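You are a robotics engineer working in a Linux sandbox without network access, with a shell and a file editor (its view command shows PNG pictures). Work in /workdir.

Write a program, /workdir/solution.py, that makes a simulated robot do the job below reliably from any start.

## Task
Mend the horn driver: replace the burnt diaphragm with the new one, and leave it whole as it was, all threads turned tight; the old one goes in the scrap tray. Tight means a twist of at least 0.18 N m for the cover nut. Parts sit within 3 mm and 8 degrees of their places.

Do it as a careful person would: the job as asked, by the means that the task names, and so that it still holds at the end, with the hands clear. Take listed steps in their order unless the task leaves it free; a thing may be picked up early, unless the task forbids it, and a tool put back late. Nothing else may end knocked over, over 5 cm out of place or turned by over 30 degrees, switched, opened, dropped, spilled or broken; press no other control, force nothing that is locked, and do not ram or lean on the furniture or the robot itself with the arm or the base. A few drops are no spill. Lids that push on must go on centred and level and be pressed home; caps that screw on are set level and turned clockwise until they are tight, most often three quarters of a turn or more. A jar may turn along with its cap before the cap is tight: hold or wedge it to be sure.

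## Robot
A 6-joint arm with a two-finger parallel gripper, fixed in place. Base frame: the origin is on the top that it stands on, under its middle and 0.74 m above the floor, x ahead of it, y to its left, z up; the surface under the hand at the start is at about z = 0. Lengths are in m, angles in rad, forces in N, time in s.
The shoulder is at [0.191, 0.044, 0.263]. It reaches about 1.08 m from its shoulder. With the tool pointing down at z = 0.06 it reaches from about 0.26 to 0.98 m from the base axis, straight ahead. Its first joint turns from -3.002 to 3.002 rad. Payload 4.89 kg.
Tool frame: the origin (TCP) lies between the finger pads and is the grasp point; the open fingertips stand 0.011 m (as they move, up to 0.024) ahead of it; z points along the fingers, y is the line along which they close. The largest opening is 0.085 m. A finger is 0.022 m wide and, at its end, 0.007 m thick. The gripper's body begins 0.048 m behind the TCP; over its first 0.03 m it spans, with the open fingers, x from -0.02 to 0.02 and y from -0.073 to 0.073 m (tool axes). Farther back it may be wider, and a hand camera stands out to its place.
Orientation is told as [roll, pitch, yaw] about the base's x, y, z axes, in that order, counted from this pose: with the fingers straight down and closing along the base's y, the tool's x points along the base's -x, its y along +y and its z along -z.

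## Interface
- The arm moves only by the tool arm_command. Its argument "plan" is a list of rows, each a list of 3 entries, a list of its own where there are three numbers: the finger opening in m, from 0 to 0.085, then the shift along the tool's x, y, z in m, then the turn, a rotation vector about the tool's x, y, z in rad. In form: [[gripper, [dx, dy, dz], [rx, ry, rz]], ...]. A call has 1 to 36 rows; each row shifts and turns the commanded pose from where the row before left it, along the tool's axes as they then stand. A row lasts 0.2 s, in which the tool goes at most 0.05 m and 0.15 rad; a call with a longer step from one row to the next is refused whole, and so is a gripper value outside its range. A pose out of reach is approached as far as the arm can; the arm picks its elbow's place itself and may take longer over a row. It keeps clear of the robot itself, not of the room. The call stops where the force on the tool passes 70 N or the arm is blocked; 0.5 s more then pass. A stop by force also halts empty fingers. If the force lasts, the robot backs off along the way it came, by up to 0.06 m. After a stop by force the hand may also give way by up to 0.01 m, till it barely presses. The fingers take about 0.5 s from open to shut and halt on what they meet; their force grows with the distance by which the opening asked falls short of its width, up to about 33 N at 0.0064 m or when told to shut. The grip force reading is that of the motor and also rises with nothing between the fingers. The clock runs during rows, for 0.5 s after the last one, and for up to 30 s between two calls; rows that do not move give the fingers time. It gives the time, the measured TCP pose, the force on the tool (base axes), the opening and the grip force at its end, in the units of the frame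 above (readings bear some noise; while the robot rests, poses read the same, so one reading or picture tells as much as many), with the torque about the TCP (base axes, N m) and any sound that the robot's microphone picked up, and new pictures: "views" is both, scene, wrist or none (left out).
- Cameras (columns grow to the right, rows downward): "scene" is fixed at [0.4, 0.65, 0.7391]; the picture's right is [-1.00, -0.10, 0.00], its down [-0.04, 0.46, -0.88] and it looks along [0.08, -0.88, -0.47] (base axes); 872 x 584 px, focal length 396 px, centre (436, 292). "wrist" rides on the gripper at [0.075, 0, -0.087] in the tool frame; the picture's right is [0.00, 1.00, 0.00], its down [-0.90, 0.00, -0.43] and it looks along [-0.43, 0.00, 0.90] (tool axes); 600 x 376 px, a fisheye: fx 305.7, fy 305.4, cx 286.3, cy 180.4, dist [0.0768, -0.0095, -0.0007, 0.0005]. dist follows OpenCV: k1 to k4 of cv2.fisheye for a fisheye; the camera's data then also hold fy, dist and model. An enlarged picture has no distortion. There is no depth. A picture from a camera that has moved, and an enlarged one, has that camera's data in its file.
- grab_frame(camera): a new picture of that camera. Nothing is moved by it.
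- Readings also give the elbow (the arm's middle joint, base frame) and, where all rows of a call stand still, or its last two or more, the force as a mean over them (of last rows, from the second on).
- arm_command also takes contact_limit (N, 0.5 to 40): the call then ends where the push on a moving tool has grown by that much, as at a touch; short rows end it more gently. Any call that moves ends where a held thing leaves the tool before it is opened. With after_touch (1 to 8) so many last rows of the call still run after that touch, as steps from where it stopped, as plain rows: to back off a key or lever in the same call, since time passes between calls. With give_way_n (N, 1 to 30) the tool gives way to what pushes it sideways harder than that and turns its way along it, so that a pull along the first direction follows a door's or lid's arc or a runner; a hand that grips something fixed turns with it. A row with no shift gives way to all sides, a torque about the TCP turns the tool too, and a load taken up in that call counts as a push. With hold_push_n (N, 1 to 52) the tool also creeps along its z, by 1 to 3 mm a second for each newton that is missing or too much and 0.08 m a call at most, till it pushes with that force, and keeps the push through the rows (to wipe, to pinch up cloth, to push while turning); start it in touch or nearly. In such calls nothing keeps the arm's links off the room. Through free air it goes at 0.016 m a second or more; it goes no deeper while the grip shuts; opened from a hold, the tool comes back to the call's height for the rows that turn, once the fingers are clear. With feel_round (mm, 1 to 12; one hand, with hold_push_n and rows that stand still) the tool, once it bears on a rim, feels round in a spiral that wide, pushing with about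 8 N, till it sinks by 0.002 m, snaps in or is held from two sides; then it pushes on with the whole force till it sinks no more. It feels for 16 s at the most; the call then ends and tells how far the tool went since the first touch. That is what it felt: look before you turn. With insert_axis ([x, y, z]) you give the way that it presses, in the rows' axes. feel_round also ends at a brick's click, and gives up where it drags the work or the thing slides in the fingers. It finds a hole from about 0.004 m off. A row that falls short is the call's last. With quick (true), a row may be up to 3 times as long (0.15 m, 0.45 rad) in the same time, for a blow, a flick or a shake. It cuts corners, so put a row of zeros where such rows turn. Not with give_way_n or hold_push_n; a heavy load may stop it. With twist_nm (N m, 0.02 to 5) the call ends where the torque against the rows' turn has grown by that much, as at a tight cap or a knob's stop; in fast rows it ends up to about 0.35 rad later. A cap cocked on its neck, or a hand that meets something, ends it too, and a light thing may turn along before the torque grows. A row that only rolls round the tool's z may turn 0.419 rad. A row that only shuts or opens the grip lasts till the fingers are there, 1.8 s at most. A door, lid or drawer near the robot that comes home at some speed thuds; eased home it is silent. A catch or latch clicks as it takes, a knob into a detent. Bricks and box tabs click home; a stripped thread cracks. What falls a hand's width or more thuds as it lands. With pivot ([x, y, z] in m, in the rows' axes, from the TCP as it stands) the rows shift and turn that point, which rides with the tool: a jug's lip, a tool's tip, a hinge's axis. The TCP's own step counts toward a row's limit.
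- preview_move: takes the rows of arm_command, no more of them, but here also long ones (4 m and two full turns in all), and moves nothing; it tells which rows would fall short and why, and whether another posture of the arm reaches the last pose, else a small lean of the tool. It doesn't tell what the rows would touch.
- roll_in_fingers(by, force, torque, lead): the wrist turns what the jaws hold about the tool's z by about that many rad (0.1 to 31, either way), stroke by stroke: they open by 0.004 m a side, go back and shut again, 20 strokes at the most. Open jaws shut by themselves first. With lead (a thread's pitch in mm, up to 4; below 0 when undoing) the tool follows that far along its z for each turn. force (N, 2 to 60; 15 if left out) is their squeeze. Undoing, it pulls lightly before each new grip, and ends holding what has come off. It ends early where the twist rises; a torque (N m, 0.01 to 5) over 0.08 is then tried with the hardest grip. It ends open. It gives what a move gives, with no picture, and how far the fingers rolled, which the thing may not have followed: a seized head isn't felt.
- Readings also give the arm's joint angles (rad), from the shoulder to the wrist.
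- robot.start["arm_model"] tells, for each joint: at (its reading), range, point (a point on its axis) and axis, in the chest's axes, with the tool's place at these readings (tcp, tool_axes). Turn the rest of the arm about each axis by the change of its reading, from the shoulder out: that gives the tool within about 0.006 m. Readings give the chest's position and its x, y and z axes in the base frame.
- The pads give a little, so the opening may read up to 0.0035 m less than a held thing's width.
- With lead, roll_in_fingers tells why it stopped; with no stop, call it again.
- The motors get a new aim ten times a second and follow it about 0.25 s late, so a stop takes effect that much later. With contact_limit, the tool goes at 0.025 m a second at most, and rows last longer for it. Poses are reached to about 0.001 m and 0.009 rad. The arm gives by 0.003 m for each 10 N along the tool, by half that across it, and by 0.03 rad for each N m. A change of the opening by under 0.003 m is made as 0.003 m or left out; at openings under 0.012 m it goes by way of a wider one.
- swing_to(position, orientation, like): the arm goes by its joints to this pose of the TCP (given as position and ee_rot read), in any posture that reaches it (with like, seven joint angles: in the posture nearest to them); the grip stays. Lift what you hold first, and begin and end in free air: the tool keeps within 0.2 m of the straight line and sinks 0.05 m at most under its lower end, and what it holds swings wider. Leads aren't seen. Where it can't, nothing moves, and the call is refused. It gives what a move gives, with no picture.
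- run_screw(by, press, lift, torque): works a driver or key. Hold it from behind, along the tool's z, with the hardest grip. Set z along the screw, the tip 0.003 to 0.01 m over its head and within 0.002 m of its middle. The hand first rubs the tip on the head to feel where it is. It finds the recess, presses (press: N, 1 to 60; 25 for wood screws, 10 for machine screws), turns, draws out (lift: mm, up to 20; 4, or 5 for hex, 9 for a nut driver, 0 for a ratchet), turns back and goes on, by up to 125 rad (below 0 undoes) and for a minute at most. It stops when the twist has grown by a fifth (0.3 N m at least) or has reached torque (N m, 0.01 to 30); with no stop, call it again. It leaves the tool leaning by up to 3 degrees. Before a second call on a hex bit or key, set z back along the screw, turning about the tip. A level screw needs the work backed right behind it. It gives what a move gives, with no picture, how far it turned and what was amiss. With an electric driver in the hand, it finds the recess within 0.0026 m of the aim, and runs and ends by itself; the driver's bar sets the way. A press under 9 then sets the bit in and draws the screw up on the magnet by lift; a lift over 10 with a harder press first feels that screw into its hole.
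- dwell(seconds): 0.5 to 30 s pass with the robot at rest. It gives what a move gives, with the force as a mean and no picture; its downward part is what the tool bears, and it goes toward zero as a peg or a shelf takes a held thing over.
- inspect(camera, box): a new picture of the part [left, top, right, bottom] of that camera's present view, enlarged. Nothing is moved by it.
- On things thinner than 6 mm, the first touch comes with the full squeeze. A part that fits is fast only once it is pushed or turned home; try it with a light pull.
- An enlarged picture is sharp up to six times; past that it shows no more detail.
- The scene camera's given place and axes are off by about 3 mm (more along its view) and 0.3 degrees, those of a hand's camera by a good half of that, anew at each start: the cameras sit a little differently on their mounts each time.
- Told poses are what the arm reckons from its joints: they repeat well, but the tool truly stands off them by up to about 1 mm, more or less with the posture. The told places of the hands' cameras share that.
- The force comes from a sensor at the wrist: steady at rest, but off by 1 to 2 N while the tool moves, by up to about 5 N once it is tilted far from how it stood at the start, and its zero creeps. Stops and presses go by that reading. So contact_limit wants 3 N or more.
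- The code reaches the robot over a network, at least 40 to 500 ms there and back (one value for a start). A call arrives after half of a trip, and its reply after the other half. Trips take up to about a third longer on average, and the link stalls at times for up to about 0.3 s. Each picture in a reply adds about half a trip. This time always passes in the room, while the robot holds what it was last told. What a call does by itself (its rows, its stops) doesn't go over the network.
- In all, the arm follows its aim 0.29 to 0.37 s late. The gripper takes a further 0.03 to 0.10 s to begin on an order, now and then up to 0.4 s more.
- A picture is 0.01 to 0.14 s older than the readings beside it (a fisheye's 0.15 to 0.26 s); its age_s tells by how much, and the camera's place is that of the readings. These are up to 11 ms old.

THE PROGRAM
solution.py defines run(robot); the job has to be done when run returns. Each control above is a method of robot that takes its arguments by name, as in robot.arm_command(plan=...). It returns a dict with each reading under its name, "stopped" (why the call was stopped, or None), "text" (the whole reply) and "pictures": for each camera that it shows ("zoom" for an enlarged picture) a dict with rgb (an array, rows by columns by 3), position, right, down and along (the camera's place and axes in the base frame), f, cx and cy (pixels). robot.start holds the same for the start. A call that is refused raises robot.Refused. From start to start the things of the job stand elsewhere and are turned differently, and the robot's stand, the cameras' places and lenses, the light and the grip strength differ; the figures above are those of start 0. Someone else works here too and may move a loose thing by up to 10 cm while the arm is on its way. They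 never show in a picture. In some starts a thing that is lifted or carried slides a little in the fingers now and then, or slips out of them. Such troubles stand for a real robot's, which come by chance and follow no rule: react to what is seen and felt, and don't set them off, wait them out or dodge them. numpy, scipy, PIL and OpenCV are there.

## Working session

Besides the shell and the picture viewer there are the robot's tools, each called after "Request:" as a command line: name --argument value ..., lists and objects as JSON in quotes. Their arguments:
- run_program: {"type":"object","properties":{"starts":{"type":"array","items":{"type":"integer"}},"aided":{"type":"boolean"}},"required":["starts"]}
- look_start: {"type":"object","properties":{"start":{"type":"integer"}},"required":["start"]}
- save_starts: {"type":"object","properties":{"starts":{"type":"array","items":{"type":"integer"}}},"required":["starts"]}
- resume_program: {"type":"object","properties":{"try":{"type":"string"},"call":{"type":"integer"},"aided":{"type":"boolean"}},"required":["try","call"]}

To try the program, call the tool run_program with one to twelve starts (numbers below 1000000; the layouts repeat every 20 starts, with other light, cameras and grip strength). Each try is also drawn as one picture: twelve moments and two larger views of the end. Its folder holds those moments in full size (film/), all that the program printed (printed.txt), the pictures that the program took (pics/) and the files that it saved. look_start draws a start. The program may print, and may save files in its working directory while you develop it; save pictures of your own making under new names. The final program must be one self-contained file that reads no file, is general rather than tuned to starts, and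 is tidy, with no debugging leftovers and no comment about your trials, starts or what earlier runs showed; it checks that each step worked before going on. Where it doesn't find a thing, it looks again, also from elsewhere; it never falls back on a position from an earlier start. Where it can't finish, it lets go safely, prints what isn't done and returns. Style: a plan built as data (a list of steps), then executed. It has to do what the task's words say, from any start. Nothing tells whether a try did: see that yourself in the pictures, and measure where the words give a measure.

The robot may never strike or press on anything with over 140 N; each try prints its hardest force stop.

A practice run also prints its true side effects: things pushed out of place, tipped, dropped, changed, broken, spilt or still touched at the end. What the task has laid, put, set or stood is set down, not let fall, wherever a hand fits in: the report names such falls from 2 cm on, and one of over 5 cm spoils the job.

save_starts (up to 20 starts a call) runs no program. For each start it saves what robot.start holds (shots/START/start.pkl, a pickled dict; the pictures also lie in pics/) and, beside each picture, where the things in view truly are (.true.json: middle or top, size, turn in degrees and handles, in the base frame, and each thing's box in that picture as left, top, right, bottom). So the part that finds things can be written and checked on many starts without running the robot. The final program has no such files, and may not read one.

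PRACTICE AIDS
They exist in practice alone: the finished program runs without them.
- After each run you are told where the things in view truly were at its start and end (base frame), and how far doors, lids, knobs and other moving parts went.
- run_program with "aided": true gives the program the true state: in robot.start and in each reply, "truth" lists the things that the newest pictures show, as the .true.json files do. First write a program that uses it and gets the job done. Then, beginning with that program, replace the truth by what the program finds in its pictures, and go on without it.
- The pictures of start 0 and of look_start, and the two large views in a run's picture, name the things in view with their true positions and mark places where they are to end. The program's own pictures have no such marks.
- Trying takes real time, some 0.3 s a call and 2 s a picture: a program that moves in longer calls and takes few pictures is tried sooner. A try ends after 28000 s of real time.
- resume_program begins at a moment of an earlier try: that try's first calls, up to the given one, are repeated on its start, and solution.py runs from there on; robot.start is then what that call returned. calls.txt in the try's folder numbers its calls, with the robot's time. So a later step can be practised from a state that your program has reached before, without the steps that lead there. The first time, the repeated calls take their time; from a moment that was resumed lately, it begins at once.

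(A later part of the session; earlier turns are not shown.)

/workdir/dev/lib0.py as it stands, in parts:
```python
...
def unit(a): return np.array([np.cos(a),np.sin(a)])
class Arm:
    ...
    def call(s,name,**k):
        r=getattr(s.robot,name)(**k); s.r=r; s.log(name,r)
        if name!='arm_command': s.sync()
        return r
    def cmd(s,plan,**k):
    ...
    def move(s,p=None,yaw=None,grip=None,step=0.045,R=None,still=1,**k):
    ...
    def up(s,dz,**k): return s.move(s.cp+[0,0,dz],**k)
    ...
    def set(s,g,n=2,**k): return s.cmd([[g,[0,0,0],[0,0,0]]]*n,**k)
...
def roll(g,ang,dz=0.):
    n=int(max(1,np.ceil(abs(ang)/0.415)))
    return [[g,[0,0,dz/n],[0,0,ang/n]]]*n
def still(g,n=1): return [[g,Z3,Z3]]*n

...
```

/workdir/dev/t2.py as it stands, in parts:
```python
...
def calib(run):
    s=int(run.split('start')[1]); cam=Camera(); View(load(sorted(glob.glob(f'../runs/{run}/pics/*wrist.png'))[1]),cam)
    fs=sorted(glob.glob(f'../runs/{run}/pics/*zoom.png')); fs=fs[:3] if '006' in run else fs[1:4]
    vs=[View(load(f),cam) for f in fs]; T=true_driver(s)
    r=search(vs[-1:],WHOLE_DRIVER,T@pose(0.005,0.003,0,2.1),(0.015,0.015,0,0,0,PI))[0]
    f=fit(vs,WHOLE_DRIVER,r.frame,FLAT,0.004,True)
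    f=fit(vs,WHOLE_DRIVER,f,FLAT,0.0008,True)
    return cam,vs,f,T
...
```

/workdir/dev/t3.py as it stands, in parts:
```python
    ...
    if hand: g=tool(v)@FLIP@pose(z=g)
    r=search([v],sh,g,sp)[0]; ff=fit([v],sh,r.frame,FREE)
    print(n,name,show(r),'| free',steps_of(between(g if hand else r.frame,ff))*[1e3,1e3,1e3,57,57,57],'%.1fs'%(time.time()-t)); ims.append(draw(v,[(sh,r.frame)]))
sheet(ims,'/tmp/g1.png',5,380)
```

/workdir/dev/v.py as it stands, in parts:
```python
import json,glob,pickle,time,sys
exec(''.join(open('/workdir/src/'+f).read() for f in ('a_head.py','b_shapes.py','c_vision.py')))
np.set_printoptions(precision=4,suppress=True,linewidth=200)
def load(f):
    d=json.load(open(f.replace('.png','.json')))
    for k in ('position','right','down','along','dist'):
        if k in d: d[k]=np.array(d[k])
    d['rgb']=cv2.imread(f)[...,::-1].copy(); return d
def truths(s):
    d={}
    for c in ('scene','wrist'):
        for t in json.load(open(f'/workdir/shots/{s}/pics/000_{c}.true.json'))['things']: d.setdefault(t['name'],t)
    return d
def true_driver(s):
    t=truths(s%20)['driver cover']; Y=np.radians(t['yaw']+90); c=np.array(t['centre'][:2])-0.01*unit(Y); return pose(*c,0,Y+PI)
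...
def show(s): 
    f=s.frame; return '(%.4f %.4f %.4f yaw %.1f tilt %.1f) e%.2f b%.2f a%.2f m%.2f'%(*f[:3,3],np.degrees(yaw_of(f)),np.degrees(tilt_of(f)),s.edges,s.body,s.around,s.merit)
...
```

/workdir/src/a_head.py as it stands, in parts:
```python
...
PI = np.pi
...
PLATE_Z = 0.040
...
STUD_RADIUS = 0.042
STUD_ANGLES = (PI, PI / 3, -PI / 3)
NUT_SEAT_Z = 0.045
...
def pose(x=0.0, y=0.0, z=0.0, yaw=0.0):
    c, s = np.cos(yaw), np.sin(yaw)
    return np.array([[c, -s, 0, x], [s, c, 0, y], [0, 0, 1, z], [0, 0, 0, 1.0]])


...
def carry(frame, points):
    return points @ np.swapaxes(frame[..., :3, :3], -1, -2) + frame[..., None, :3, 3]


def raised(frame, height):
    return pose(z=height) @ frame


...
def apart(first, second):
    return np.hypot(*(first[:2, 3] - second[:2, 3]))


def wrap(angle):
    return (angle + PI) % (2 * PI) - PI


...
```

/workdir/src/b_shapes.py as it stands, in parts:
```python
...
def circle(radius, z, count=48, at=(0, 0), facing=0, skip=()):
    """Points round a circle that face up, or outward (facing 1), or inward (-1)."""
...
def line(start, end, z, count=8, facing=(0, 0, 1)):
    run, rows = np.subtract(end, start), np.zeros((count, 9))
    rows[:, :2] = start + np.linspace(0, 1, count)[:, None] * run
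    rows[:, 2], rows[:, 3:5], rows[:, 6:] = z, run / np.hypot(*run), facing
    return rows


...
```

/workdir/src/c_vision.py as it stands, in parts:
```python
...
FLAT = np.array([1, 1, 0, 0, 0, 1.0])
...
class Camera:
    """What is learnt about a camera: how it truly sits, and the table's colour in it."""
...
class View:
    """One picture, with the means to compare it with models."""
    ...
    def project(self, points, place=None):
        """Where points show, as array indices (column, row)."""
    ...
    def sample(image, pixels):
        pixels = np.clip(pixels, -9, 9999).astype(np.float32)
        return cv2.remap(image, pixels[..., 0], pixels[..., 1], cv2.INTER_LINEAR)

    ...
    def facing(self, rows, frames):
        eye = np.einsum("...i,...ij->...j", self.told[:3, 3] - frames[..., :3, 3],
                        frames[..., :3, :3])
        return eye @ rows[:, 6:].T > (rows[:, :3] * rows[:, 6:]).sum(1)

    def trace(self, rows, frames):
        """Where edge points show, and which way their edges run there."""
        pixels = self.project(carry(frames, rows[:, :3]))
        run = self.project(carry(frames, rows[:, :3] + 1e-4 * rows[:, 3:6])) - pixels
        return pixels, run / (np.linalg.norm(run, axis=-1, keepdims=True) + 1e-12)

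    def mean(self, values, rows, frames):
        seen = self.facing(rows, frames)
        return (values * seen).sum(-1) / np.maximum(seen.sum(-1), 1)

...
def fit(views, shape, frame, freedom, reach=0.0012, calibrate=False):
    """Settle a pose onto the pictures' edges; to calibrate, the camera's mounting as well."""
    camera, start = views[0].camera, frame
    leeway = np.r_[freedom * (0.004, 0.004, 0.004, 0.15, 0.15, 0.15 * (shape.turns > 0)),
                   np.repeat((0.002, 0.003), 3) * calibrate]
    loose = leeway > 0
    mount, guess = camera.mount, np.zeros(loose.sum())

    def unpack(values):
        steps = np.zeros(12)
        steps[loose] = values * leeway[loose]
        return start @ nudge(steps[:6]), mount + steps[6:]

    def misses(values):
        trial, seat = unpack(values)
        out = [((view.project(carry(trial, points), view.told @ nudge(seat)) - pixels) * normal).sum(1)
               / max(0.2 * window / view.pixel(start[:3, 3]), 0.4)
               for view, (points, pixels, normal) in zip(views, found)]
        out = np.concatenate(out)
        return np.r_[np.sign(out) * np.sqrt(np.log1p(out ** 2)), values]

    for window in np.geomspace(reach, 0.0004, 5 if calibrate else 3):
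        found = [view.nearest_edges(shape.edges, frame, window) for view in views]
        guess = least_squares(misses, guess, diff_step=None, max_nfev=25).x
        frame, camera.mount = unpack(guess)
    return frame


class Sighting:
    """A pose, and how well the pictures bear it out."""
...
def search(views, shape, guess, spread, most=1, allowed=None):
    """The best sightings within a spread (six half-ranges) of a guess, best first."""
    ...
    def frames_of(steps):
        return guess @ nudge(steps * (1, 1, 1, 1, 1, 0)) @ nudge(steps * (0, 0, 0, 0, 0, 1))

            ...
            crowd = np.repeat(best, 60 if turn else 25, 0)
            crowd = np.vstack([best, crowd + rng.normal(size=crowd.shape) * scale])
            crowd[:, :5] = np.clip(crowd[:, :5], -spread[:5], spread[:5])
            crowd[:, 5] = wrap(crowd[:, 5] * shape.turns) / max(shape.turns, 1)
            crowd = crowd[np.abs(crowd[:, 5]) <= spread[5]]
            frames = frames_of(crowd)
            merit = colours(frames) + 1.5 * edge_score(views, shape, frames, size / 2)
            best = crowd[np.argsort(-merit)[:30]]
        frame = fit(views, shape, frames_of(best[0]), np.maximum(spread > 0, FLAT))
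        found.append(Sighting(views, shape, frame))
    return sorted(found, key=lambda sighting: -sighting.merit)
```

View /tmp/g1.png

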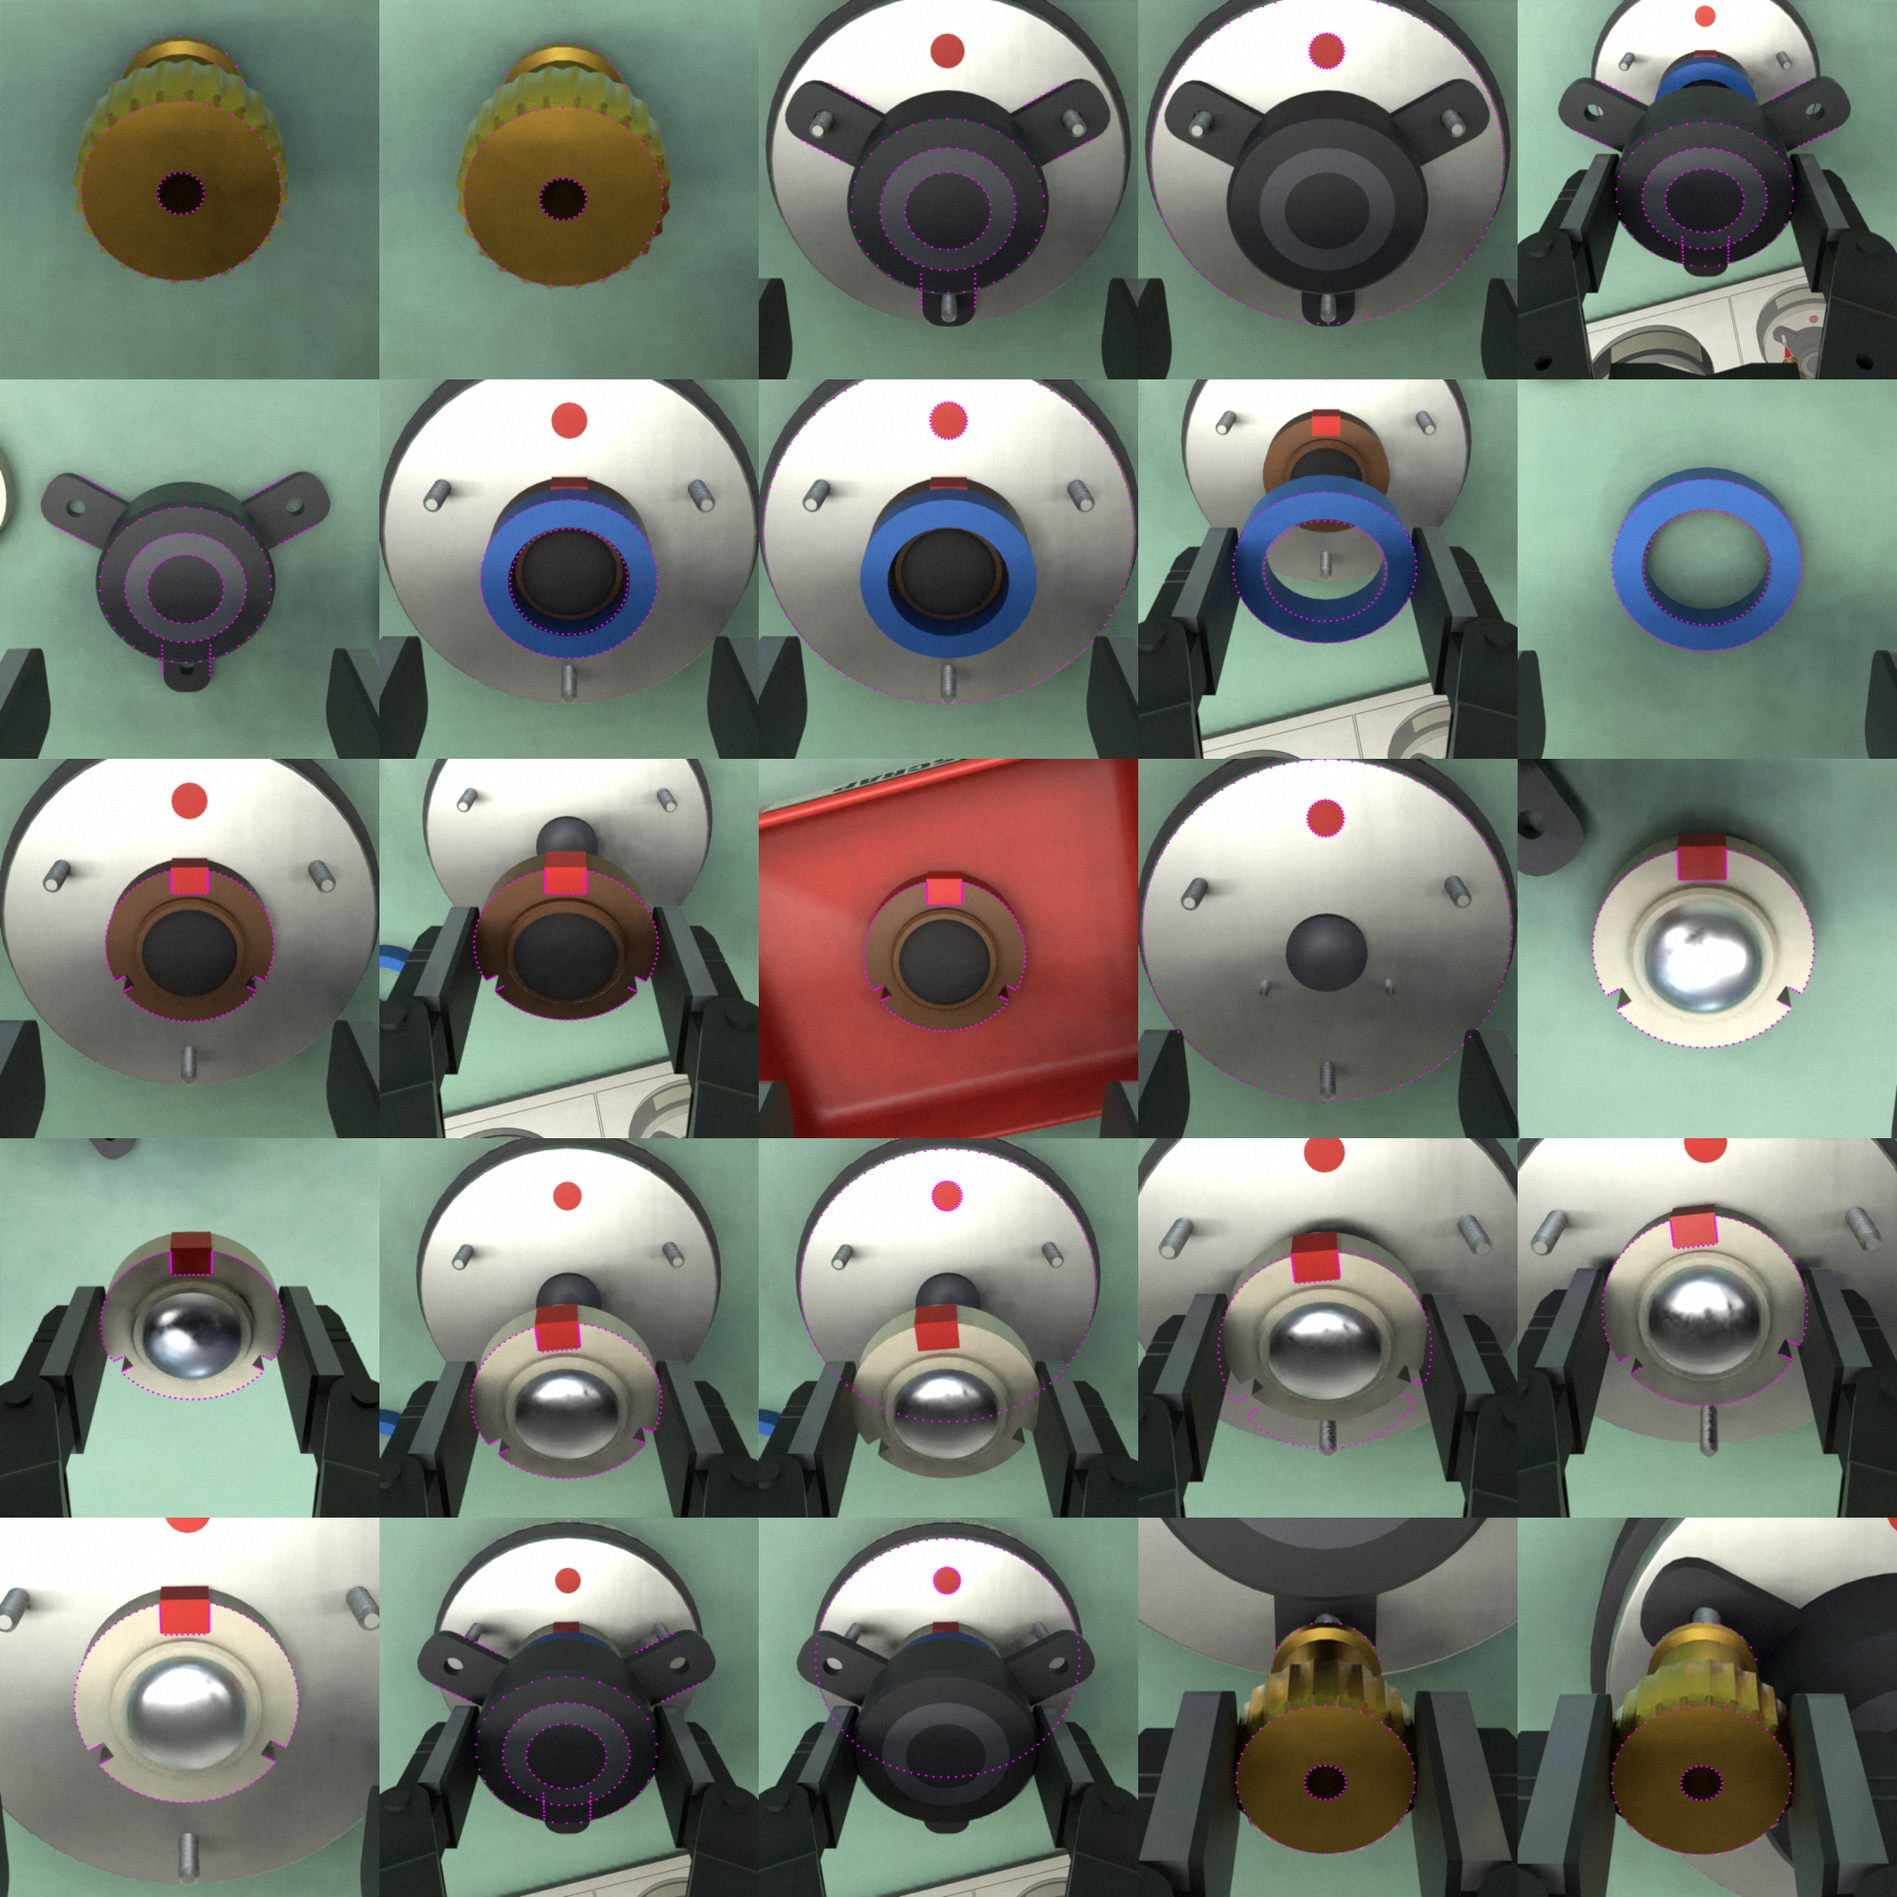

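```bash
cd /workdir/dev; cat > t4.py <<'E'
from t2 import *
from scipy.ndimage import maximum_filter
cam,vs,f,T=calib('006_start4')
def V(n,run='006_start4'): return View(load(f'../runs/{run}/pics/{n:03d}_zoom.png'),cam)
fl=(0.01,0.01,0,0,0,PI)
def hough(name,items,rs,zs,facing=0,skip=()):
    M=np.zeros((len(zs),len(rs)))
    for v,fr in items:
        for j,r in enumerate(rs):
            rows=circle(r,0,120,facing=facing,skip=skip); frames=np.array([fr@pose(z=z) for z in zs])
            pix,run=v.trace(rows,frames); n=run[...,::-1]*(1,-1)
            g=np.linalg.norm(v.sample(v.rgb,pix+0.7*n)-v.sample(v.rgb,pix-0.7*n),axis=-1)
            M[:,j]+=v.mean(np.sqrt(g),rows,frames)/len(items)
    pk=np.argwhere((M==maximum_filter(M,(9,5))))
    pk=sorted(pk,key=lambda p:-M[tuple(p)])[:9]
    print(name,facing,' '.join('(r%.2f z%.2f %.1f)'%(rs[j]*1e3,zs[i]*1e3,M[i,j]) for i,j in pk))
def S(n,sh,g,run='006_start4'):
    v=V(n,run); return v,search([v],sh,g,fl)[0].frame
new=[S(163,NEW_DIAPHRAGM,pose(.212,-.817)),S(183,NEW_DIAPHRAGM,raised(T,.04))]
old=[S(137,BURNT_DIAPHRAGM,raised(T,.04)),S(154,BURNT_DIAPHRAGM,pose(.182,-.413,.004))]
ar=lambda a,b,s=0.00005:np.arange(a,b,s)
hough('new',new,ar(.011,.025),ar(.008,.016,.0001)); hough('old',old,ar(.011,.025),ar(.008,.016,.0001))
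hough('ring',[S(116,RING,raised(T,.05)),S(132,RING,pose(.34,-.7))],ar(.014,.026),ar(.008,.012,.0001))
nut=[S(92,NUT,pose(.12,-.68)),S(41,NUT,pose(.12,-.52))]
for n in (221,281):
    v=V(n,'007_start4'); nut.append((v,search([v],NUT,pose(*{221:(.2826,-.6003,.0596),281:(.2211,-.6373,.0603)}[n]),(.002,.002,.001,.02,.02,0))[0].frame))
hough('nut',nut,ar(.002,.014),ar(.028,.033,.0001))
for v,fr in nut:
    a=np.arctan2(*(np.linalg.inv(fr)@v.told)[1::-1,3])
    hough('foot',[(v,fr)],ar(.006,.011),ar(-.001,.006,.0001),1,skip=[(a+PI,PI-1.0)])
cov=[S(96,COVER,raised(T,.04)),S(112,COVER,pose(.24,-.735,0,PI))]
hough('cover',cov,ar(.010,.031),ar(.021,.026,.0001))
for a in (PI/3,-PI/3): hough('earhole',[(v,fr@pose(yaw=a)@pose(.042)) for v,fr in cov[1:]],ar(.002,.005),ar(-.001,.008,.0001))
for v,fr in (new[0],cov[1]):
    z=0.01 if fr is new[0][1] else 0.005; half=0.03 if z==0.01 else 0.06
    g=np.linspace(-half,half,900); X,Y=np.meshgrid(g,-g); P=carry(fr,np.c_[X.ravel(),Y.ravel(),0*X.ravel()+z]); im=v.sample(v.data['rgb'],v.project(P).reshape(900,900,2))[...,::-1].copy()
    for k in np.arange(-half,half,0.002):
        u=int(round((k+half)/2/half*899)); L=12 if abs(k*100-round(k*100))<1e-6 else 5
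        cv2.line(im,(u,450-L),(u,450+L),(255,0,255),1); cv2.line(im,(450-L,u),(450+L,u),(255,0,255),1)
    cv2.imwrite('/tmp/o%d.png'%(z==0.01),im)
cv2.imwrite('/tmp/g1.png',np.hstack([cv2.imread('/tmp/o1.png'),cv2.imread('/tmp/o0.png')]))
E
python3 t4.py
```

```text
new 0 (r23.95 z10.00 6.7) (r13.40 z13.20 4.6) (r12.40 z15.30 4.1) (r15.15 z9.60 3.7) (r12.90 z11.60 3.7) (r15.95 z12.00 3.7) (r15.55 z8.70 3.5) (r16.20 z8.00 3.3) (r14.30 z11.10 3.2)
old 0 (r13.45 z13.30 5.2) (r24.05 z9.90 4.7) (r15.65 z8.70 3.4) (r15.00 z13.00 3.4) (r16.10 z10.40 3.3) (r16.35 z11.30 3.3) (r13.95 z15.10 3.2) (r15.25 z9.60 3.1) (r14.45 z11.00 3.1)
ring 0 (r16.45 z10.00 6.3) (r23.95 z10.00 5.4) (r25.95 z8.00 2.1) (r14.05 z8.00 2.0) (r25.85 z11.10 1.6) (r25.15 z10.20 1.6) (r25.40 z11.10 1.6) (r19.15 z9.00 1.3) (r20.00 z11.30 1.3)
nut 0 (r2.85 z31.00 5.8) (r12.00 z31.00 4.7) (r12.90 z29.70 3.3) (r10.55 z32.90 1.9) (r11.05 z28.40 1.6) (r13.80 z30.50 1.5) (r4.60 z28.40 1.5) (r5.00 z28.00 1.5) (r10.45 z28.30 1.3)
foot 1 (r6.60 z0.50 5.5) (r6.30 z-0.30 5.4) (r7.90 z4.20 5.3) (r8.95 z1.90 4.8) (r8.75 z-0.70 3.7) (r7.50 z5.10 3.2) (r6.95 z3.70 3.2) (r6.65 z2.70 3.2) (r7.25 z4.40 3.2)
foot 1 (r6.90 z1.30 5.8) (r7.30 z2.50 5.7) (r9.00 z2.00 5.2) (r8.55 z5.90 5.1) (r8.90 z-0.30 3.8) (r6.00 z0.70 3.7) (r6.55 z2.40 3.6) (r7.20 z4.30 3.6) (r7.70 z5.90 3.5)
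foot 1 (r9.10 z0.20 6.1) (r7.40 z2.90 6.0) (r7.20 z2.50 6.0) (r7.00 z2.00 5.9) (r6.70 z1.40 5.9) (r8.70 z1.30 5.9) (r8.90 z1.80 5.9) (r9.95 z3.90 5.2) (r9.75 z3.50 5.2)
foot 1 (r8.90 z-0.30 6.7) (r7.10 z2.20 5.0) (r7.35 z2.80 4.9) (r6.05 z0.00 4.8) (r9.05 z2.20 4.2) (r8.65 z5.50 3.9) (r9.95 z4.10 3.8) (r10.50 z5.20 3.6) (r10.80 z5.80 3.5)
cover 0 (r11.90 z24.30 4.6) (r19.00 z24.30 4.5) (r28.45 z22.60 4.5) (r27.15 z24.80 3.8) (r27.00 z24.00 3.8) (r20.30 z21.70 2.1) (r30.60 z21.50 1.4) (r30.55 z23.80 1.4) (r29.90 z22.50 1.4)
earhole 0 (r3.05 z5.00 4.5) (r2.40 z2.40 4.0) (r2.20 z7.70 3.4) (r3.65 z7.00 2.1) (r4.60 z0.80 2.1) (r4.45 z5.10 1.3) (r4.45 z6.30 1.2) (r4.80 z4.60 1.2) (r4.90 z6.20 1.2)
earhole 0 (r2.40 z2.60 4.0) (r3.05 z5.10 3.5) (r2.50 z6.80 3.1) (r4.55 z0.90 2.0) (r3.95 z7.90 1.7) (r4.95 z2.40 1.3) (r4.60 z6.10 1.3) (r4.95 z6.90 1.3) (r4.90 z4.00 1.3)
```

View /tmp/g1.png

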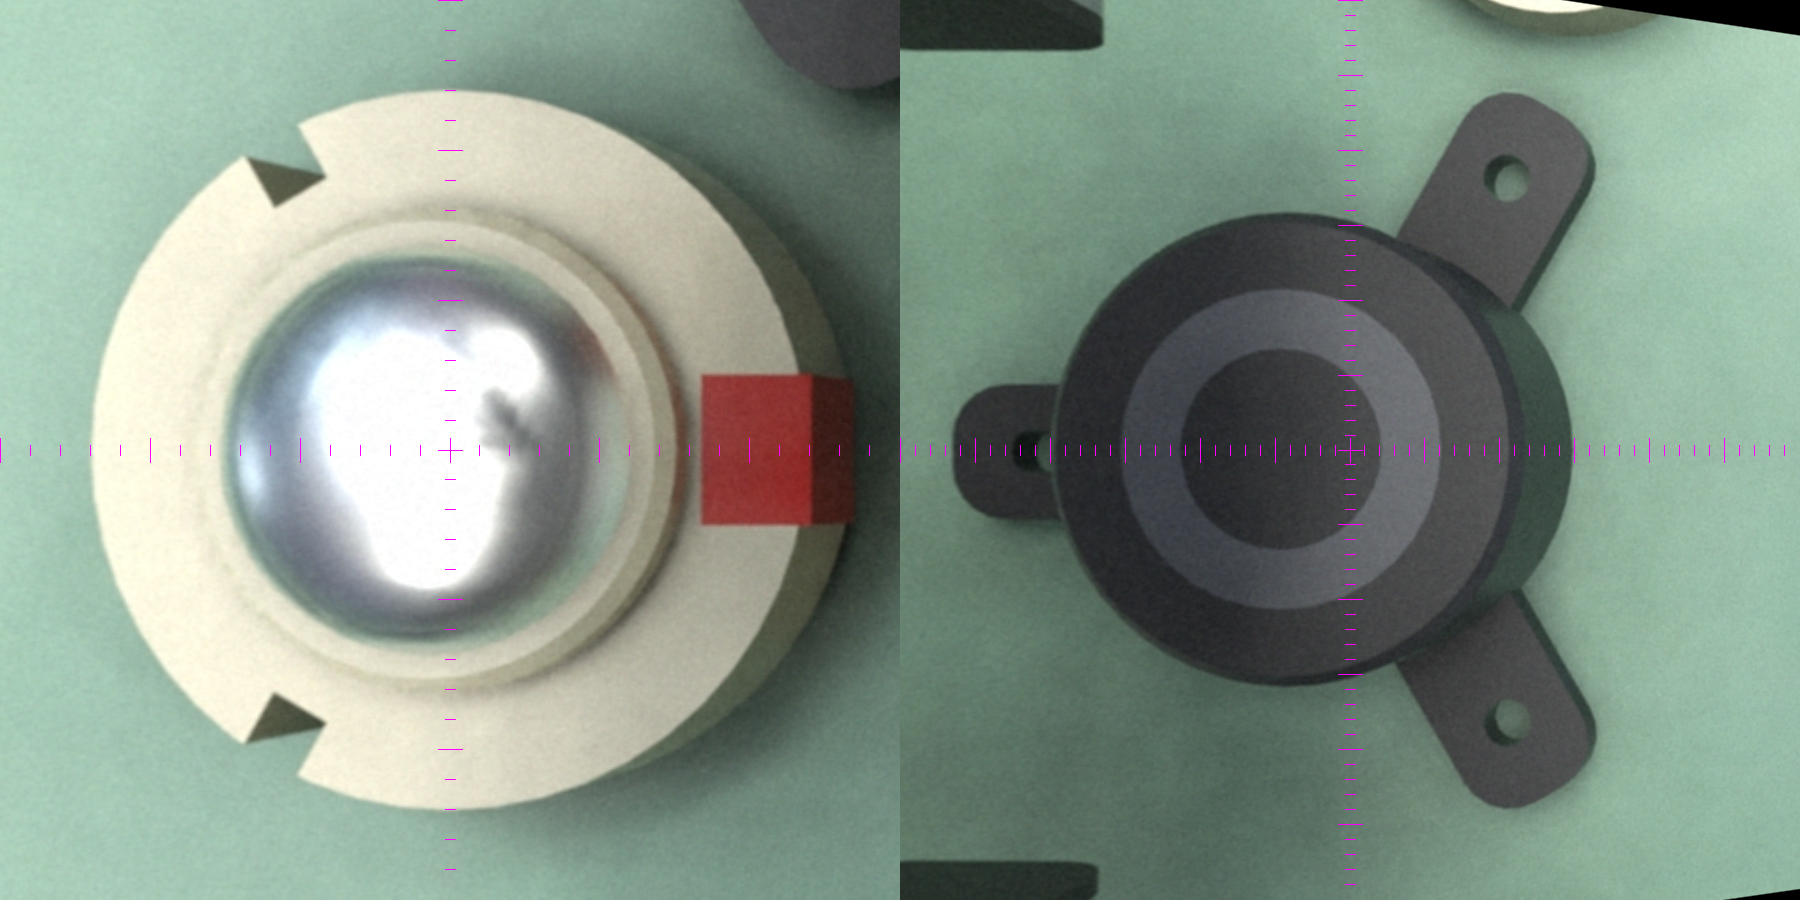

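```bash
cd /workdir/dev; cat > e7.py <<'E'
def run(robot):
    a=Arm(robot); a.log=lambda *x,**k:None; c=np.array([0.24,-0.6]); Y=0
    studs=[c+0.042*unit(Y+k*2*np.pi/3) for k in range(3)]
    def extra():
        std=('time_s','position','ee_rot','contact_force','ft_torque','finger_gap','finger_force','joint angles','elbow','chest','joints allow','mean force')
        return ' | '.join(l for l in a.r['text'].split('\n') if not l.startswith(std))
    def steps(n,d,tag):
        o=[]; q=a.q6
        for i in range(n):
            a.cmd([[0,Z3,[0,0,d]]]+still(0,2)); o.append('%.2f:%.2f%s'%(a.q6-q,a.r['ft_torque'][2],extra()))
        print(tag,' '.join(o))
    def go(k):
        a.move([*studs[k],0.13],Y,grip=0.036); a.move([*studs[k],0.09],step=0.02); a.set(0,2)
    def off(): a.set(0.036,2); a.up(0.04)
    a.move([*c,0.3],Y)
    go(1); steps(8,-0.025,'undo'); a.cmd(roll(0,-1.2,-0.00015)+still(0,1)); a.set(0.036,2); t=a.r['time_s']
    a.call('roll_in_fingers',by=4,torque=0.28,lead=0.8); print('rif',a.r['time_s']-t,extra(),a.r['finger_gap'])
    a.set(0,2); steps(10,-0.025,'undo2'); steps(14,0.025,'redo'); off()
    go(2); a.cmd(roll(0,-1.2,-0.00015)+still(0,1)); a.set(0.036,2); a.set(0.0245,3); print('light',a.r['finger_force'],a.r['finger_gap']); q=a.q6
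    a.cmd(roll(0.0245,3,0.00015)+still(0.0245,2)); print(a.q6-q,a.r['ft_torque'],extra()); a.set(0.036,2); a.set(0,2); steps(8,-0.025,'undo3'); off()
    go(0); steps(22,0.04,'over'); off()
E
cat lib0.py e7.py > ../solution.py; sed -i 's/s.r=r; s.log(name,r)/s.r=r; s.log(name,r)/' ../solution.py
```

```text
(no output)
```

Request:
run_program --starts '[4]' --aided true

```text
start 4: the program ran to its end; ended at 150 s after 88 calls; force stops 0; side effects: none; picture: runs/009_start4/film.png
truly, at the start (base frame, m): new diaphragm middle [0.212, -0.817, 0.009], turned 117.0 degrees; driver cover middle [0.25, -0.6, 0.052], turned -90.0 degrees; cover nut middle [0.282, -0.6, 0.06], turned -90.0 degrees; cover nut middle [0.219, -0.564, 0.06], turned -90.0 degrees; cover nut middle [0.219, -0.636, 0.06], turned -90.0 degrees; scrap top [0.182, -0.413, 0.004], turned -76.0 degrees; scrap tray middle [0.182, -0.413, 0.015], turned -76.0 degrees; driver magnet middle [0.24, -0.6, 0.028], turned -90.0 degrees; driver leaflet middle [0.54, -0.645, 0.133], turned -70.0 degrees
truly, at the end (base frame, m): new diaphragm middle [0.212, -0.817, 0.009], turned 117.0 degrees; driver cover middle [0.25, -0.6, 0.052], turned -90.0 degrees; cover nut middle [0.282, -0.6, 0.06], turned -115.0 degrees; cover nut middle [0.219, -0.563, 0.06], turned -114.0 degrees; cover nut middle [0.219, -0.636, 0.06], turned -85.0 degrees; scrap top [0.182, -0.413, 0.004], turned -76.0 degrees; driver magnet middle [0.24, -0.6, 0.028], turned -90.0 degrees; scrap tray middle [0.182, -0.413, 0.015], turned -76.0 degrees; driver leaflet middle [0.54, -0.645, 0.133], turned -70.0 degrees
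undo -0.02:-0.03 -0.04:-0.06 -0.07:-0.05 -0.09:-0.04 -0.12:-0.04 -0.14:-0.04 -0.17:-0.03 -0.19:-0.04
rif 15.8 fingers rolled: 1.798 | strokes: 3 | stopped: the twist at the wrist rose to the torque asked for 0.0398
undo2 -0.01:-0.16 -0.04:-0.25 -0.06:-0.27 -0.08:-0.32 -0.11:-0.30 -0.14:-0.27 -0.17:-0.28 -0.19:-0.22 -0.21:-0.23 -0.24:-0.18
redo 0.01:0.10 0.04:0.10 0.06:0.17 0.08:0.23 0.11:0.25 0.13:0.31 0.16:0.31 0.18:0.31 0.21:0.28 0.23:0.28 0.25:0.37 0.28:0.33 0.31:0.31 0.33:0.31
light 6.0 0.0261
3.007 [0.0, -0.01, -0.04] 
undo3 -0.03:-0.08 -0.05:-0.06 -0.08:-0.04 -0.10:-0.04 -0.13:-0.05 -0.15:-0.06 -0.18:-0.03 -0.20:-0.04
over 0.03:0.10 0.08:0.11 0.12:0.11 0.16:0.16 0.19:0.18 0.23:0.13 0.28:0.12 0.32:0.10 0.35:0.08 0.40:0.08 0.43:0.13 0.48:0.19 0.51:0.22 0.55:0.22 0.59:0.28 0.63:0.20 0.67:0.24 0.71:0.27 0.74:0.30 0.79:0.29 0.83:0.18 0.87:0.17
```

```bash
cd /workdir/src && cat > b_shapes.py <<'E'
# ---------------------------------------------------------------- models of the things
# A model's points are rows of nine numbers: the place, the way the edge runs there, and the
# way the point faces (it is seen only by a camera on that side).

UP, OUT, IN, LOW = (0, 1), (1, 0), (-1, 0), (1, -0.25)


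def circle(radius, z, count=48, at=(0, 0), facing=UP, skip=()):
    """Points round a circle, but for the arcs to skip; facing is (outward, upward)."""
    angle = np.arange(count) * 2 * PI / count
    for middle, half in skip:
        angle = angle[np.abs(wrap(angle - middle)) > half]
    out, rows = unit(angle), np.zeros((len(angle), 9))
    rows[:, :2], rows[:, 2], rows[:, 3:5] = at + radius * out, z, unit(angle + PI / 2)
    rows[:, 6:8], rows[:, 8] = facing[0] * out, facing[1]
    return rows


def line(start, end, z, count=8, facing=(0, 0, 1)):
    run, rows = np.subtract(end, start), np.zeros((count, 9))
    rows[:, :2] = start + np.linspace(0, 1, count)[:, None] * run
    rows[:, 2], rows[:, 3:5], rows[:, 6:] = z, run / np.hypot(*run), facing
    return rows


def placed(frame, *groups):
    rows = np.vstack(groups)
    turn = frame[:3, :3].T
    return np.hstack([carry(frame, rows[:, :3]), rows[:, 3:6] @ turn, rows[:, 6:] @ turn])


def copies(angles, *groups):
    return np.vstack([placed(pose(yaw=angle), *groups) for angle in angles])


def halo(radius, height, skip=()):
    """Points that show just outside the outline of an upright cylinder."""
    return np.vstack([circle(radius, 0, 24, facing=OUT, skip=skip),
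                      circle(radius, height, 24, facing=IN, skip=skip)])


def outline(start, end, height, count=8):
    """The outline of an upright wall that has its outside to the right of start-to-end."""
    out = np.array([end[1] - start[1], start[0] - end[0], 0])
    return np.vstack([line(start, end, 0, count, out), line(start, end, height, count, -out)])


class Shape:
    """What a thing looks like: its edges, the colours on it, and the colour around it.

    turns is how often it looks the same in a full turn, 0 for a round thing.
    """

    def __init__(self, radius, height, edges, body, around, turns=1):
        self.radius, self.height, self.turns = radius, height, turns
        self.edges = np.vstack(edges)
        self.body = [(colour, np.vstack(groups)) for colour, *groups in body]
        self.around = around


def diaphragm(colour):
    notches = (2 * PI / 3, -2 * PI / 3)
    cuts = [(0, 0.26)] + [(angle, 0.13) for angle in notches]
    notch = [line((0.0207, y), (0.0233, y), 0.010, 4) for y in (0.002, -0.002)]
    notch += [line((0.020, -0.0012), (0.020, 0.0012), 0.010, 4)]
    mark = [line((0.0175, y), (0.0232, y), 0.0101, 12) for y in (0.005, -0.005)]
    mark += [line((x, -0.004), (x, 0.004), 0.0101) for x in (0.0168, 0.0241)]
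    return Shape(
        0.024, 0.018,
        [circle(0.02395, 0.010, 90, skip=cuts), circle(0.02395, 0, 60, facing=LOW, skip=cuts),
         circle(0.01345, 0.0132, 36), copies(notches, *notch), *mark],
        [(colour, circle(0.019, 0.010, 24, skip=cuts), circle(0.022, 0.010, 24, skip=cuts)),
         ("red", *[line((x, -0.003), (x, 0.003), 0.010, 3) for x in (0.019, 0.022)])],
        ("not " + colour, halo(0.028, 0.010)))


EARS = [(angle, 0.42) for angle in STUD_ANGLES]
DOT = circle(0.005, 0.0402, 32, at=(0.040, 0))
PLATE_COLOURS = [("grey", circle(0.049, PLATE_Z, 36, skip=EARS)),
                 ("red", circle(0.0025, PLATE_Z, 6, at=(0.040, 0)))]
COVER_RINGS = np.vstack([circle(0.01195, 0.0243, 32), circle(0.019, 0.0243, 48)])
NUT_TOP = np.vstack([circle(0.00282, 0.031, 24), circle(0.012, 0.031, 40)])

DRIVER = Shape(0.06, PLATE_Z, [circle(0.0554, PLATE_Z, 96), DOT], PLATE_COLOURS,
               ("table", halo(0.072, PLATE_Z)))
WHOLE_DRIVER = Shape(
    0.06, 0.076,
    [DOT, placed(pose(z=PLATE_Z), COVER_RINGS), circle(0.0554, PLATE_Z, 60, skip=EARS),
     copies(STUD_ANGLES, placed(pose(STUD_RADIUS, 0, NUT_SEAT_Z), NUT_TOP))],
    PLATE_COLOURS + [("grey", circle(0.008, 0.064, 6), circle(0.018, 0.064, 12)),
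                     ("brass", copies(STUD_ANGLES, circle(0.007, 0.072, 8, at=(STUD_RADIUS, 0))))],
    ("table", halo(0.078, 0.05)))
COVER = Shape(
    0.053, 0.024,
    [COVER_RINGS, circle(0.0285, 0.0225, 40),
     copies(STUD_ANGLES, outline((0.046, 0.009), (0.034, 0.009), 0.005),
            outline((0.034, -0.009), (0.046, -0.009), 0.005),
            circle(0.00305, 0.005, 12, at=(STUD_RADIUS, 0)))],
    [("grey", circle(0.01, 0.024, 8), circle(0.024, 0.024, 20)),
     ("grey", copies(STUD_ANGLES, *[line((0.034, y), (0.048, y), 0.005, 4) for y in (0.006, -0.006)]))],
    ("not grey", halo(0.036, 0.024, EARS)), turns=3)
RING = Shape(
    0.024, 0.010,
    [circle(0.02395, 0.010, 72), circle(0.01645, 0.010, 60), circle(0.02395, 0, 48, facing=LOW)],
    [("blue", circle(0.018, 0.010, 20), circle(0.022, 0.010, 20))],
    ("not blue", np.vstack([halo(0.027, 0.010), circle(0.006, 0.005, 12)])), turns=0)
NUT = Shape(
    0.013, 0.031, [NUT_TOP, circle(0.0089, 0, 32, facing=LOW)],
    [("brass", circle(0.006, 0.031, 10), circle(0.010, 0.031, 16))],
    ("not brass", halo(0.017, 0.031)), turns=0)
TRAY = Shape(
    0.07, 0.03,
    [copies((0, PI), line((0.065, -0.045), (0.065, 0.045), 0.03, 20),
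            line((-0.055, 0.055), (0.055, 0.055), 0.03, 20))],
    [("red", copies((0, PI), *[line((-0.058, y), (0.058, y), 0.03) for y in (0.03, 0.048)]))],
    ("not red", copies((0, PI), outline((0.074, -0.05), (0.074, 0.05), 0.03),
                       outline((0.06, 0.064), (-0.06, 0.064), 0.03))), turns=2)
NEW_DIAPHRAGM, BURNT_DIAPHRAGM = diaphragm("grey"), diaphragm("brown")


E
python3 - <<'E'
s=open('c_vision.py').read()
s=s.replace("""        frame = fit(views, shape, frames_of(best[0]), np.maximum(spread > 0, FLAT))
        found.append(Sighting(views, shape, frame))
    return sorted(found, key=lambda sighting: -sighting.merit)
""","""        found.append(Sighting(views, shape, fit(views, shape, frames_of(best[0]), spread > 0)))
    return sorted(found, key=lambda sighting: -sighting.merit)


def track(views, shape, guess, freedom):
    \"\"\"The sighting of a thing that is at or close to a guess.\"\"\"
    near = Sighting(views, shape, fit(views, shape, guess, freedom))
    wider = search(views, shape, guess, freedom * (0.007, 0.007, 0.006, 0.25, 0.25, 0.4))[0]
    return wider if wider.merit > near.merit + 0.06 else near
""")
s=s.replace("guess = least_squares(misses, guess, diff_step=None, max_nfev=25).x","guess = least_squares(misses, guess, max_nfev=25).x")
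open('c_vision.py','w').write(s)
E
cd ../dev; sed -i "s/r=search(\[v\],sh,g,sp)\[0\]/r=search([v],sh,g,sp)[0] if not hand else track([v],sh,g,FREE)/; s/print(n,name,show(r),'| free',steps_of(between(g if hand else r.frame,ff))\*\[1e3,1e3,1e3,57,57,57\]/print(n,name[:6],show(r),'| free',(steps_of(between(g if hand else r.frame,ff))*[1e3,1e3,1e3,57,57,57]).round(1)/" t3.py; python3 t3.py
cat > t5.py <<'E'
from v import *
for run in ('006_start4','008_start1','008_start8','008_start9','008_start13','008_start16'):
    s=int(run.split('start')[1]); cam=Camera(); T=true_driver(s); tr=truths(s)
    fs=sorted(glob.glob(f'../runs/{run}/pics/*wrist.png'))[1:3 if '008' in run else 2]
    for f in fs:
        v=View(load(f),cam)
        for name,sh in (('new diaphragm',NEW_DIAPHRAGM),('scrap tray',TRAY)):
            t=time.time(); r=search([v],sh,pose(*T[:2,3]),(0.45,0.45,0,0,0,PI),4); c=tr.get(name,{}).get('centre',[9,9])
            print(run,name[:5],show(r[0]),'err %.3f'%apart(r[0].frame,pose(*c[:2])),'| next',show(r[1])[-24:],'%.1fs'%(time.time()-t))
E
python3 t5.py
```

```text
92 NUT (0.1202 -0.6810 0.0000 yaw 0.0 tilt 0.0) e0.83 b1.00 a0.79 m2.22 | free [ 0.9  0.1 -0.5  0.2 -1.1  0. ] 0.3s
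41 NUT (0.1207 -0.5204 0.0000 yaw 0.0 tilt 0.0) e0.82 b1.00 a0.88 m2.26 | free [ 0.8  0.1 -0.2  0.2 -1.1  0. ] 0.2s
96 COVER (0.2399 -0.6001 0.0400 yaw -179.9 tilt 0.0) e0.69 b1.00 a0.07 m1.72 | free [-0.1 -0.1 -0.1 -0.3  0.1  0.1] 0.3s
96 DRIVER (0.2400 -0.6000 0.0000 yaw -179.8 tilt 0.0) e0.80 b1.00 a0.46 m2.03 | free [-0.4  0.  -0.5  0.2  0.5  0. ] 0.2s
104 COVER (0.2399 -0.6004 0.0996 yaw -179.8 tilt 0.3) e0.64 b1.00 a0.54 m1.91 | free [-0.3  0.3 -0.7 -0.2  0.1  0.4] 0.3s
112 COVER (0.2402 -0.7361 0.0000 yaw -179.9 tilt 0.0) e0.78 b1.00 a1.00 m2.28 | free [-0.1 -0.1 -0.2 -0.4  0.   0.2] 0.4s
116 RING (0.2399 -0.6001 0.0500 yaw 180.0 tilt 0.0) e0.94 b1.00 a1.00 m2.44 | free [ 0.1 -0.   0.2 -0.3  0.1  0. ] 0.2s
116 DRIVER (0.2400 -0.6000 0.0000 yaw -179.9 tilt 0.0) e0.76 b1.00 a0.21 m1.86 | free [-0.4 -0.1 -0.4 -0.1  0.5  0.2] 0.3s
125 RING (0.2395 -0.6002 0.1002 yaw -179.8 tilt 0.4) e0.75 b1.00 a1.00 m2.25 | free [-0.3  0.3 -0.4 -0.5 -0.2 -0. ] 0.3s
132 RING (0.3401 -0.7000 0.0000 yaw 0.0 tilt 0.0) e0.94 b1.00 a1.00 m2.44 | free [ 0.1  0.1 -0.1  0.4 -0.   0. ] 0.3s
137 BURNT_ (0.2402 -0.5998 0.0400 yaw -179.6 tilt 0.0) e0.88 b0.98 a1.00 m2.36 | free [ 0.  -0.1  0.2 -0.4  0.3  0.1] 0.3s
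145 BURNT_ (0.2397 -0.6003 0.1004 yaw -179.7 tilt 0.8) e0.71 b0.98 a1.00 m2.18 | free [ 0.3  0.3 -0.4 -1.   0.1  0.1] 0.3s
154 BURNT_ (0.1823 -0.4137 0.0040 yaw -179.7 tilt 0.0) e0.84 b0.98 a1.00 m2.32 | free [ 0.2 -0.1  0.6 -0.3  0.2  0.1] 0.3s
157 DRIVER (0.2400 -0.6000 0.0000 yaw -179.8 tilt 0.0) e0.79 b1.00 a0.21 m1.90 | free [-0.6 -0.3 -0.5 -0.4  0.7 -0. ] 0.2s
163 NEW_DI (0.2109 -0.8165 0.0000 yaw 27.6 tilt 0.0) e0.93 b0.98 a1.00 m2.41 | free [ 0.1 -0.   0.1 -0.2 -0.3  0. ] 0.3s
169 NEW_DI (0.2103 -0.8169 0.0995 yaw 27.6 tilt 0.3) e0.85 b0.98 a0.83 m2.24 | free [-0.   0.3 -0.6 -0.2 -0.   0.6] 0.4s
172 NEW_DI (0.2390 -0.6008 0.0971 yaw -174.8 tilt 1.0) e0.83 b0.98 a0.33 m1.97 | free [ 0.2  0.2 -0.3 -0.2 -0.8  5.6] 0.4s
172 DRIVER (0.2399 -0.6000 0.0000 yaw -180.0 tilt 0.0) e0.70 b1.00 a0.39 m1.89 | free [-0.9 -0.3 -0.3 -0.4  1.1  0.2] 0.2s
175 NEW_DI (0.2408 -0.6006 0.0588 yaw -174.5 tilt 14.3) e0.45 b0.98 a0.29 m1.58 | free [-1.6 -0.   5.4 -0.5 14.3  5.8] 0.4s
178 NEW_DI (0.2393 -0.6007 0.0447 yaw -173.8 tilt 11.2) e0.79 b0.98 a0.00 m1.77 | free [-0.6  0.   0.6 -0.8 11.4  6.6] 0.4s
183 NEW_DI (0.2403 -0.6005 0.0400 yaw -179.1 tilt 0.0) e0.92 b0.98 a0.00 m1.89 | free [-0.  -0.1  0.1 -0.3  0.3  0. ] 0.3s
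1204 COVER (0.2407 -0.6009 0.0700 yaw -179.7 tilt 0.3) e0.61 b1.00 a0.30 m1.76 | free [-1.4  0.3 -0.9 -0.3  0.2  0.2] 0.4s
1204 DRIVER (0.2399 -0.6002 0.0000 yaw -180.0 tilt 0.0) e0.57 b1.00 a0.50 m1.82 | free [-1.  -0.1 -0.1 -0.1  1.3  0.1] 0.3s
1221 NUT (0.2823 -0.6003 0.0597 yaw -180.0 tilt 0.4) e0.86 b1.00 a1.00 m2.36 | free [-0.4  0.2 -0.2 -0.3  0.  -0. ] 0.2s
1281 NUT (0.2209 -0.6373 0.0604 yaw 179.9 tilt 0.5) e0.82 b1.00 a1.00 m2.32 | free [ 0.2  0.2  0.1 -0.4 -0.1  0. ] 0.3s
006_start4 new d (0.2145 -0.8166 0.0000 yaw 28.0 tilt 0.0) e0.64 b0.83 a1.00 m1.96 err 0.003 | next  e0.21 b0.63 a0.94 m1.30 2.9s
006_start4 scrap (0.1830 -0.4181 0.0000 yaw -75.2 tilt 0.0) e0.94 b1.00 a1.00 m2.44 err 0.005 | next  e0.17 b0.47 a0.75 m1.02 0.6s
008_start1 new d (0.5953 -0.2681 0.0000 yaw -3.1 tilt 0.0) e0.64 b0.96 a0.98 m2.09 err 0.002 | next  e0.25 b0.61 a0.96 m1.34 1.6s
008_start1 scrap (0.9269 -0.1768 0.0000 yaw -26.3 tilt 0.0) e0.97 b1.00 a1.00 m2.47 err 12.223 | next  e0.06 b0.50 a0.78 m0.96 0.6s
008_start1 new d (1.0041 -0.1615 0.0000 yaw 140.2 tilt 0.0) e0.17 b0.70 a0.96 m1.35 err 0.423 | next  e0.23 b0.63 a0.96 m1.34 1.6s
008_start1 scrap (0.9245 -0.1752 0.0000 yaw -26.3 tilt 0.0) e0.94 b1.00 a1.00 m2.44 err 12.223 | next  e0.09 b0.50 a0.78 m0.98 0.6s
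008_start8 new d (0.3721 -0.5320 0.0000 yaw -126.9 tilt 0.0) e0.66 b0.95 a1.00 m2.11 err 0.002 | next  e0.26 b0.60 a0.93 m1.32 1.7s
008_start8 scrap (0.1997 -0.3032 0.0000 yaw 78.2 tilt 0.0) e0.96 b1.00 a1.00 m2.46 err 0.001 | next  e0.19 b0.50 a0.75 m1.06 0.6s
008_start8 new d (0.2246 -0.3568 0.0000 yaw 172.9 tilt 0.0) e0.27 b0.64 a0.97 m1.40 err 0.229 | next  e0.23 b0.61 a0.93 m1.30 1.7s
008_start8 scrap (0.2000 -0.3049 0.0000 yaw 78.0 tilt 0.0) e0.94 b1.00 a1.00 m2.44 err 0.002 | next  e0.20 b0.47 a0.78 m1.06 0.7s
008_start9 new d (0.2884 -0.1879 0.0000 yaw -12.2 tilt 0.0) e0.18 b0.65 a0.93 m1.29 err 0.493 | next  e0.22 b0.62 a0.91 m1.29 1.7s
008_start9 scrap (0.2913 -0.2662 0.0000 yaw 64.6 tilt 0.0) e0.96 b1.00 a1.00 m2.46 err 0.003 | next  e0.19 b0.50 a0.78 m1.08 0.6s
008_start9 new d (0.0046 -0.5924 0.0000 yaw -85.5 tilt 0.0) e0.65 b0.74 a0.95 m1.86 err 0.002 | next  e0.27 b0.62 a0.95 m1.36 1.5s
008_start9 scrap (0.2894 -0.2654 0.0000 yaw 64.7 tilt 0.0) e0.85 b0.94 a0.81 m2.19 err 0.004 | next  e0.17 b0.47 a0.78 m1.03 0.7s
008_start13 new d (0.3583 0.0658 0.0000 yaw 61.4 tilt 0.0) e0.18 b0.70 a0.92 m1.34 err 0.368 | next  e0.21 b0.62 a0.92 m1.29 1.5s
008_start13 scrap (0.3181 0.1100 0.0000 yaw -7.9 tilt 0.0) e0.91 b1.00 a1.00 m2.41 err 12.426 | next  e0.14 b0.50 a0.81 m1.05 0.6s
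008_start13 new d (0.3623 0.0726 0.0000 yaw -161.8 tilt 0.0) e0.27 b0.63 a0.96 m1.38 err 0.375 | next  e0.25 b0.59 a0.91 m1.30 1.7s
008_start13 scrap (0.3198 0.1122 0.0000 yaw -7.6 tilt 0.0) e0.92 b1.00 a1.00 m2.42 err 12.423 | next  e0.18 b0.56 a0.56 m1.02 0.7s
008_start16 new d (0.1097 0.7617 0.0000 yaw 149.3 tilt 0.0) e0.24 b0.61 a0.93 m1.32 err 0.229 | next  e0.10 b0.67 a0.97 m1.26 1.7s
008_start16 scrap (0.1051 0.8218 0.0000 yaw 54.8 tilt 0.0) e0.94 b1.00 a1.00 m2.44 err 12.083 | next  e0.18 b0.50 a0.75 m1.06 0.6s
008_start16 new d (0.1131 0.7722 0.0000 yaw 54.4 tilt 0.0) e0.23 b0.62 a0.98 m1.34 err 0.236 | next  e0.18 b0.63 a0.95 m1.28 1.6s
008_start16 scrap (0.1082 0.8274 0.0000 yaw 54.5 tilt 0.0) e0.97 b1.00 a1.00 m2.47 err 12.077 | next  e0.16 b0.50 a0.75 m1.03 0.6s
```

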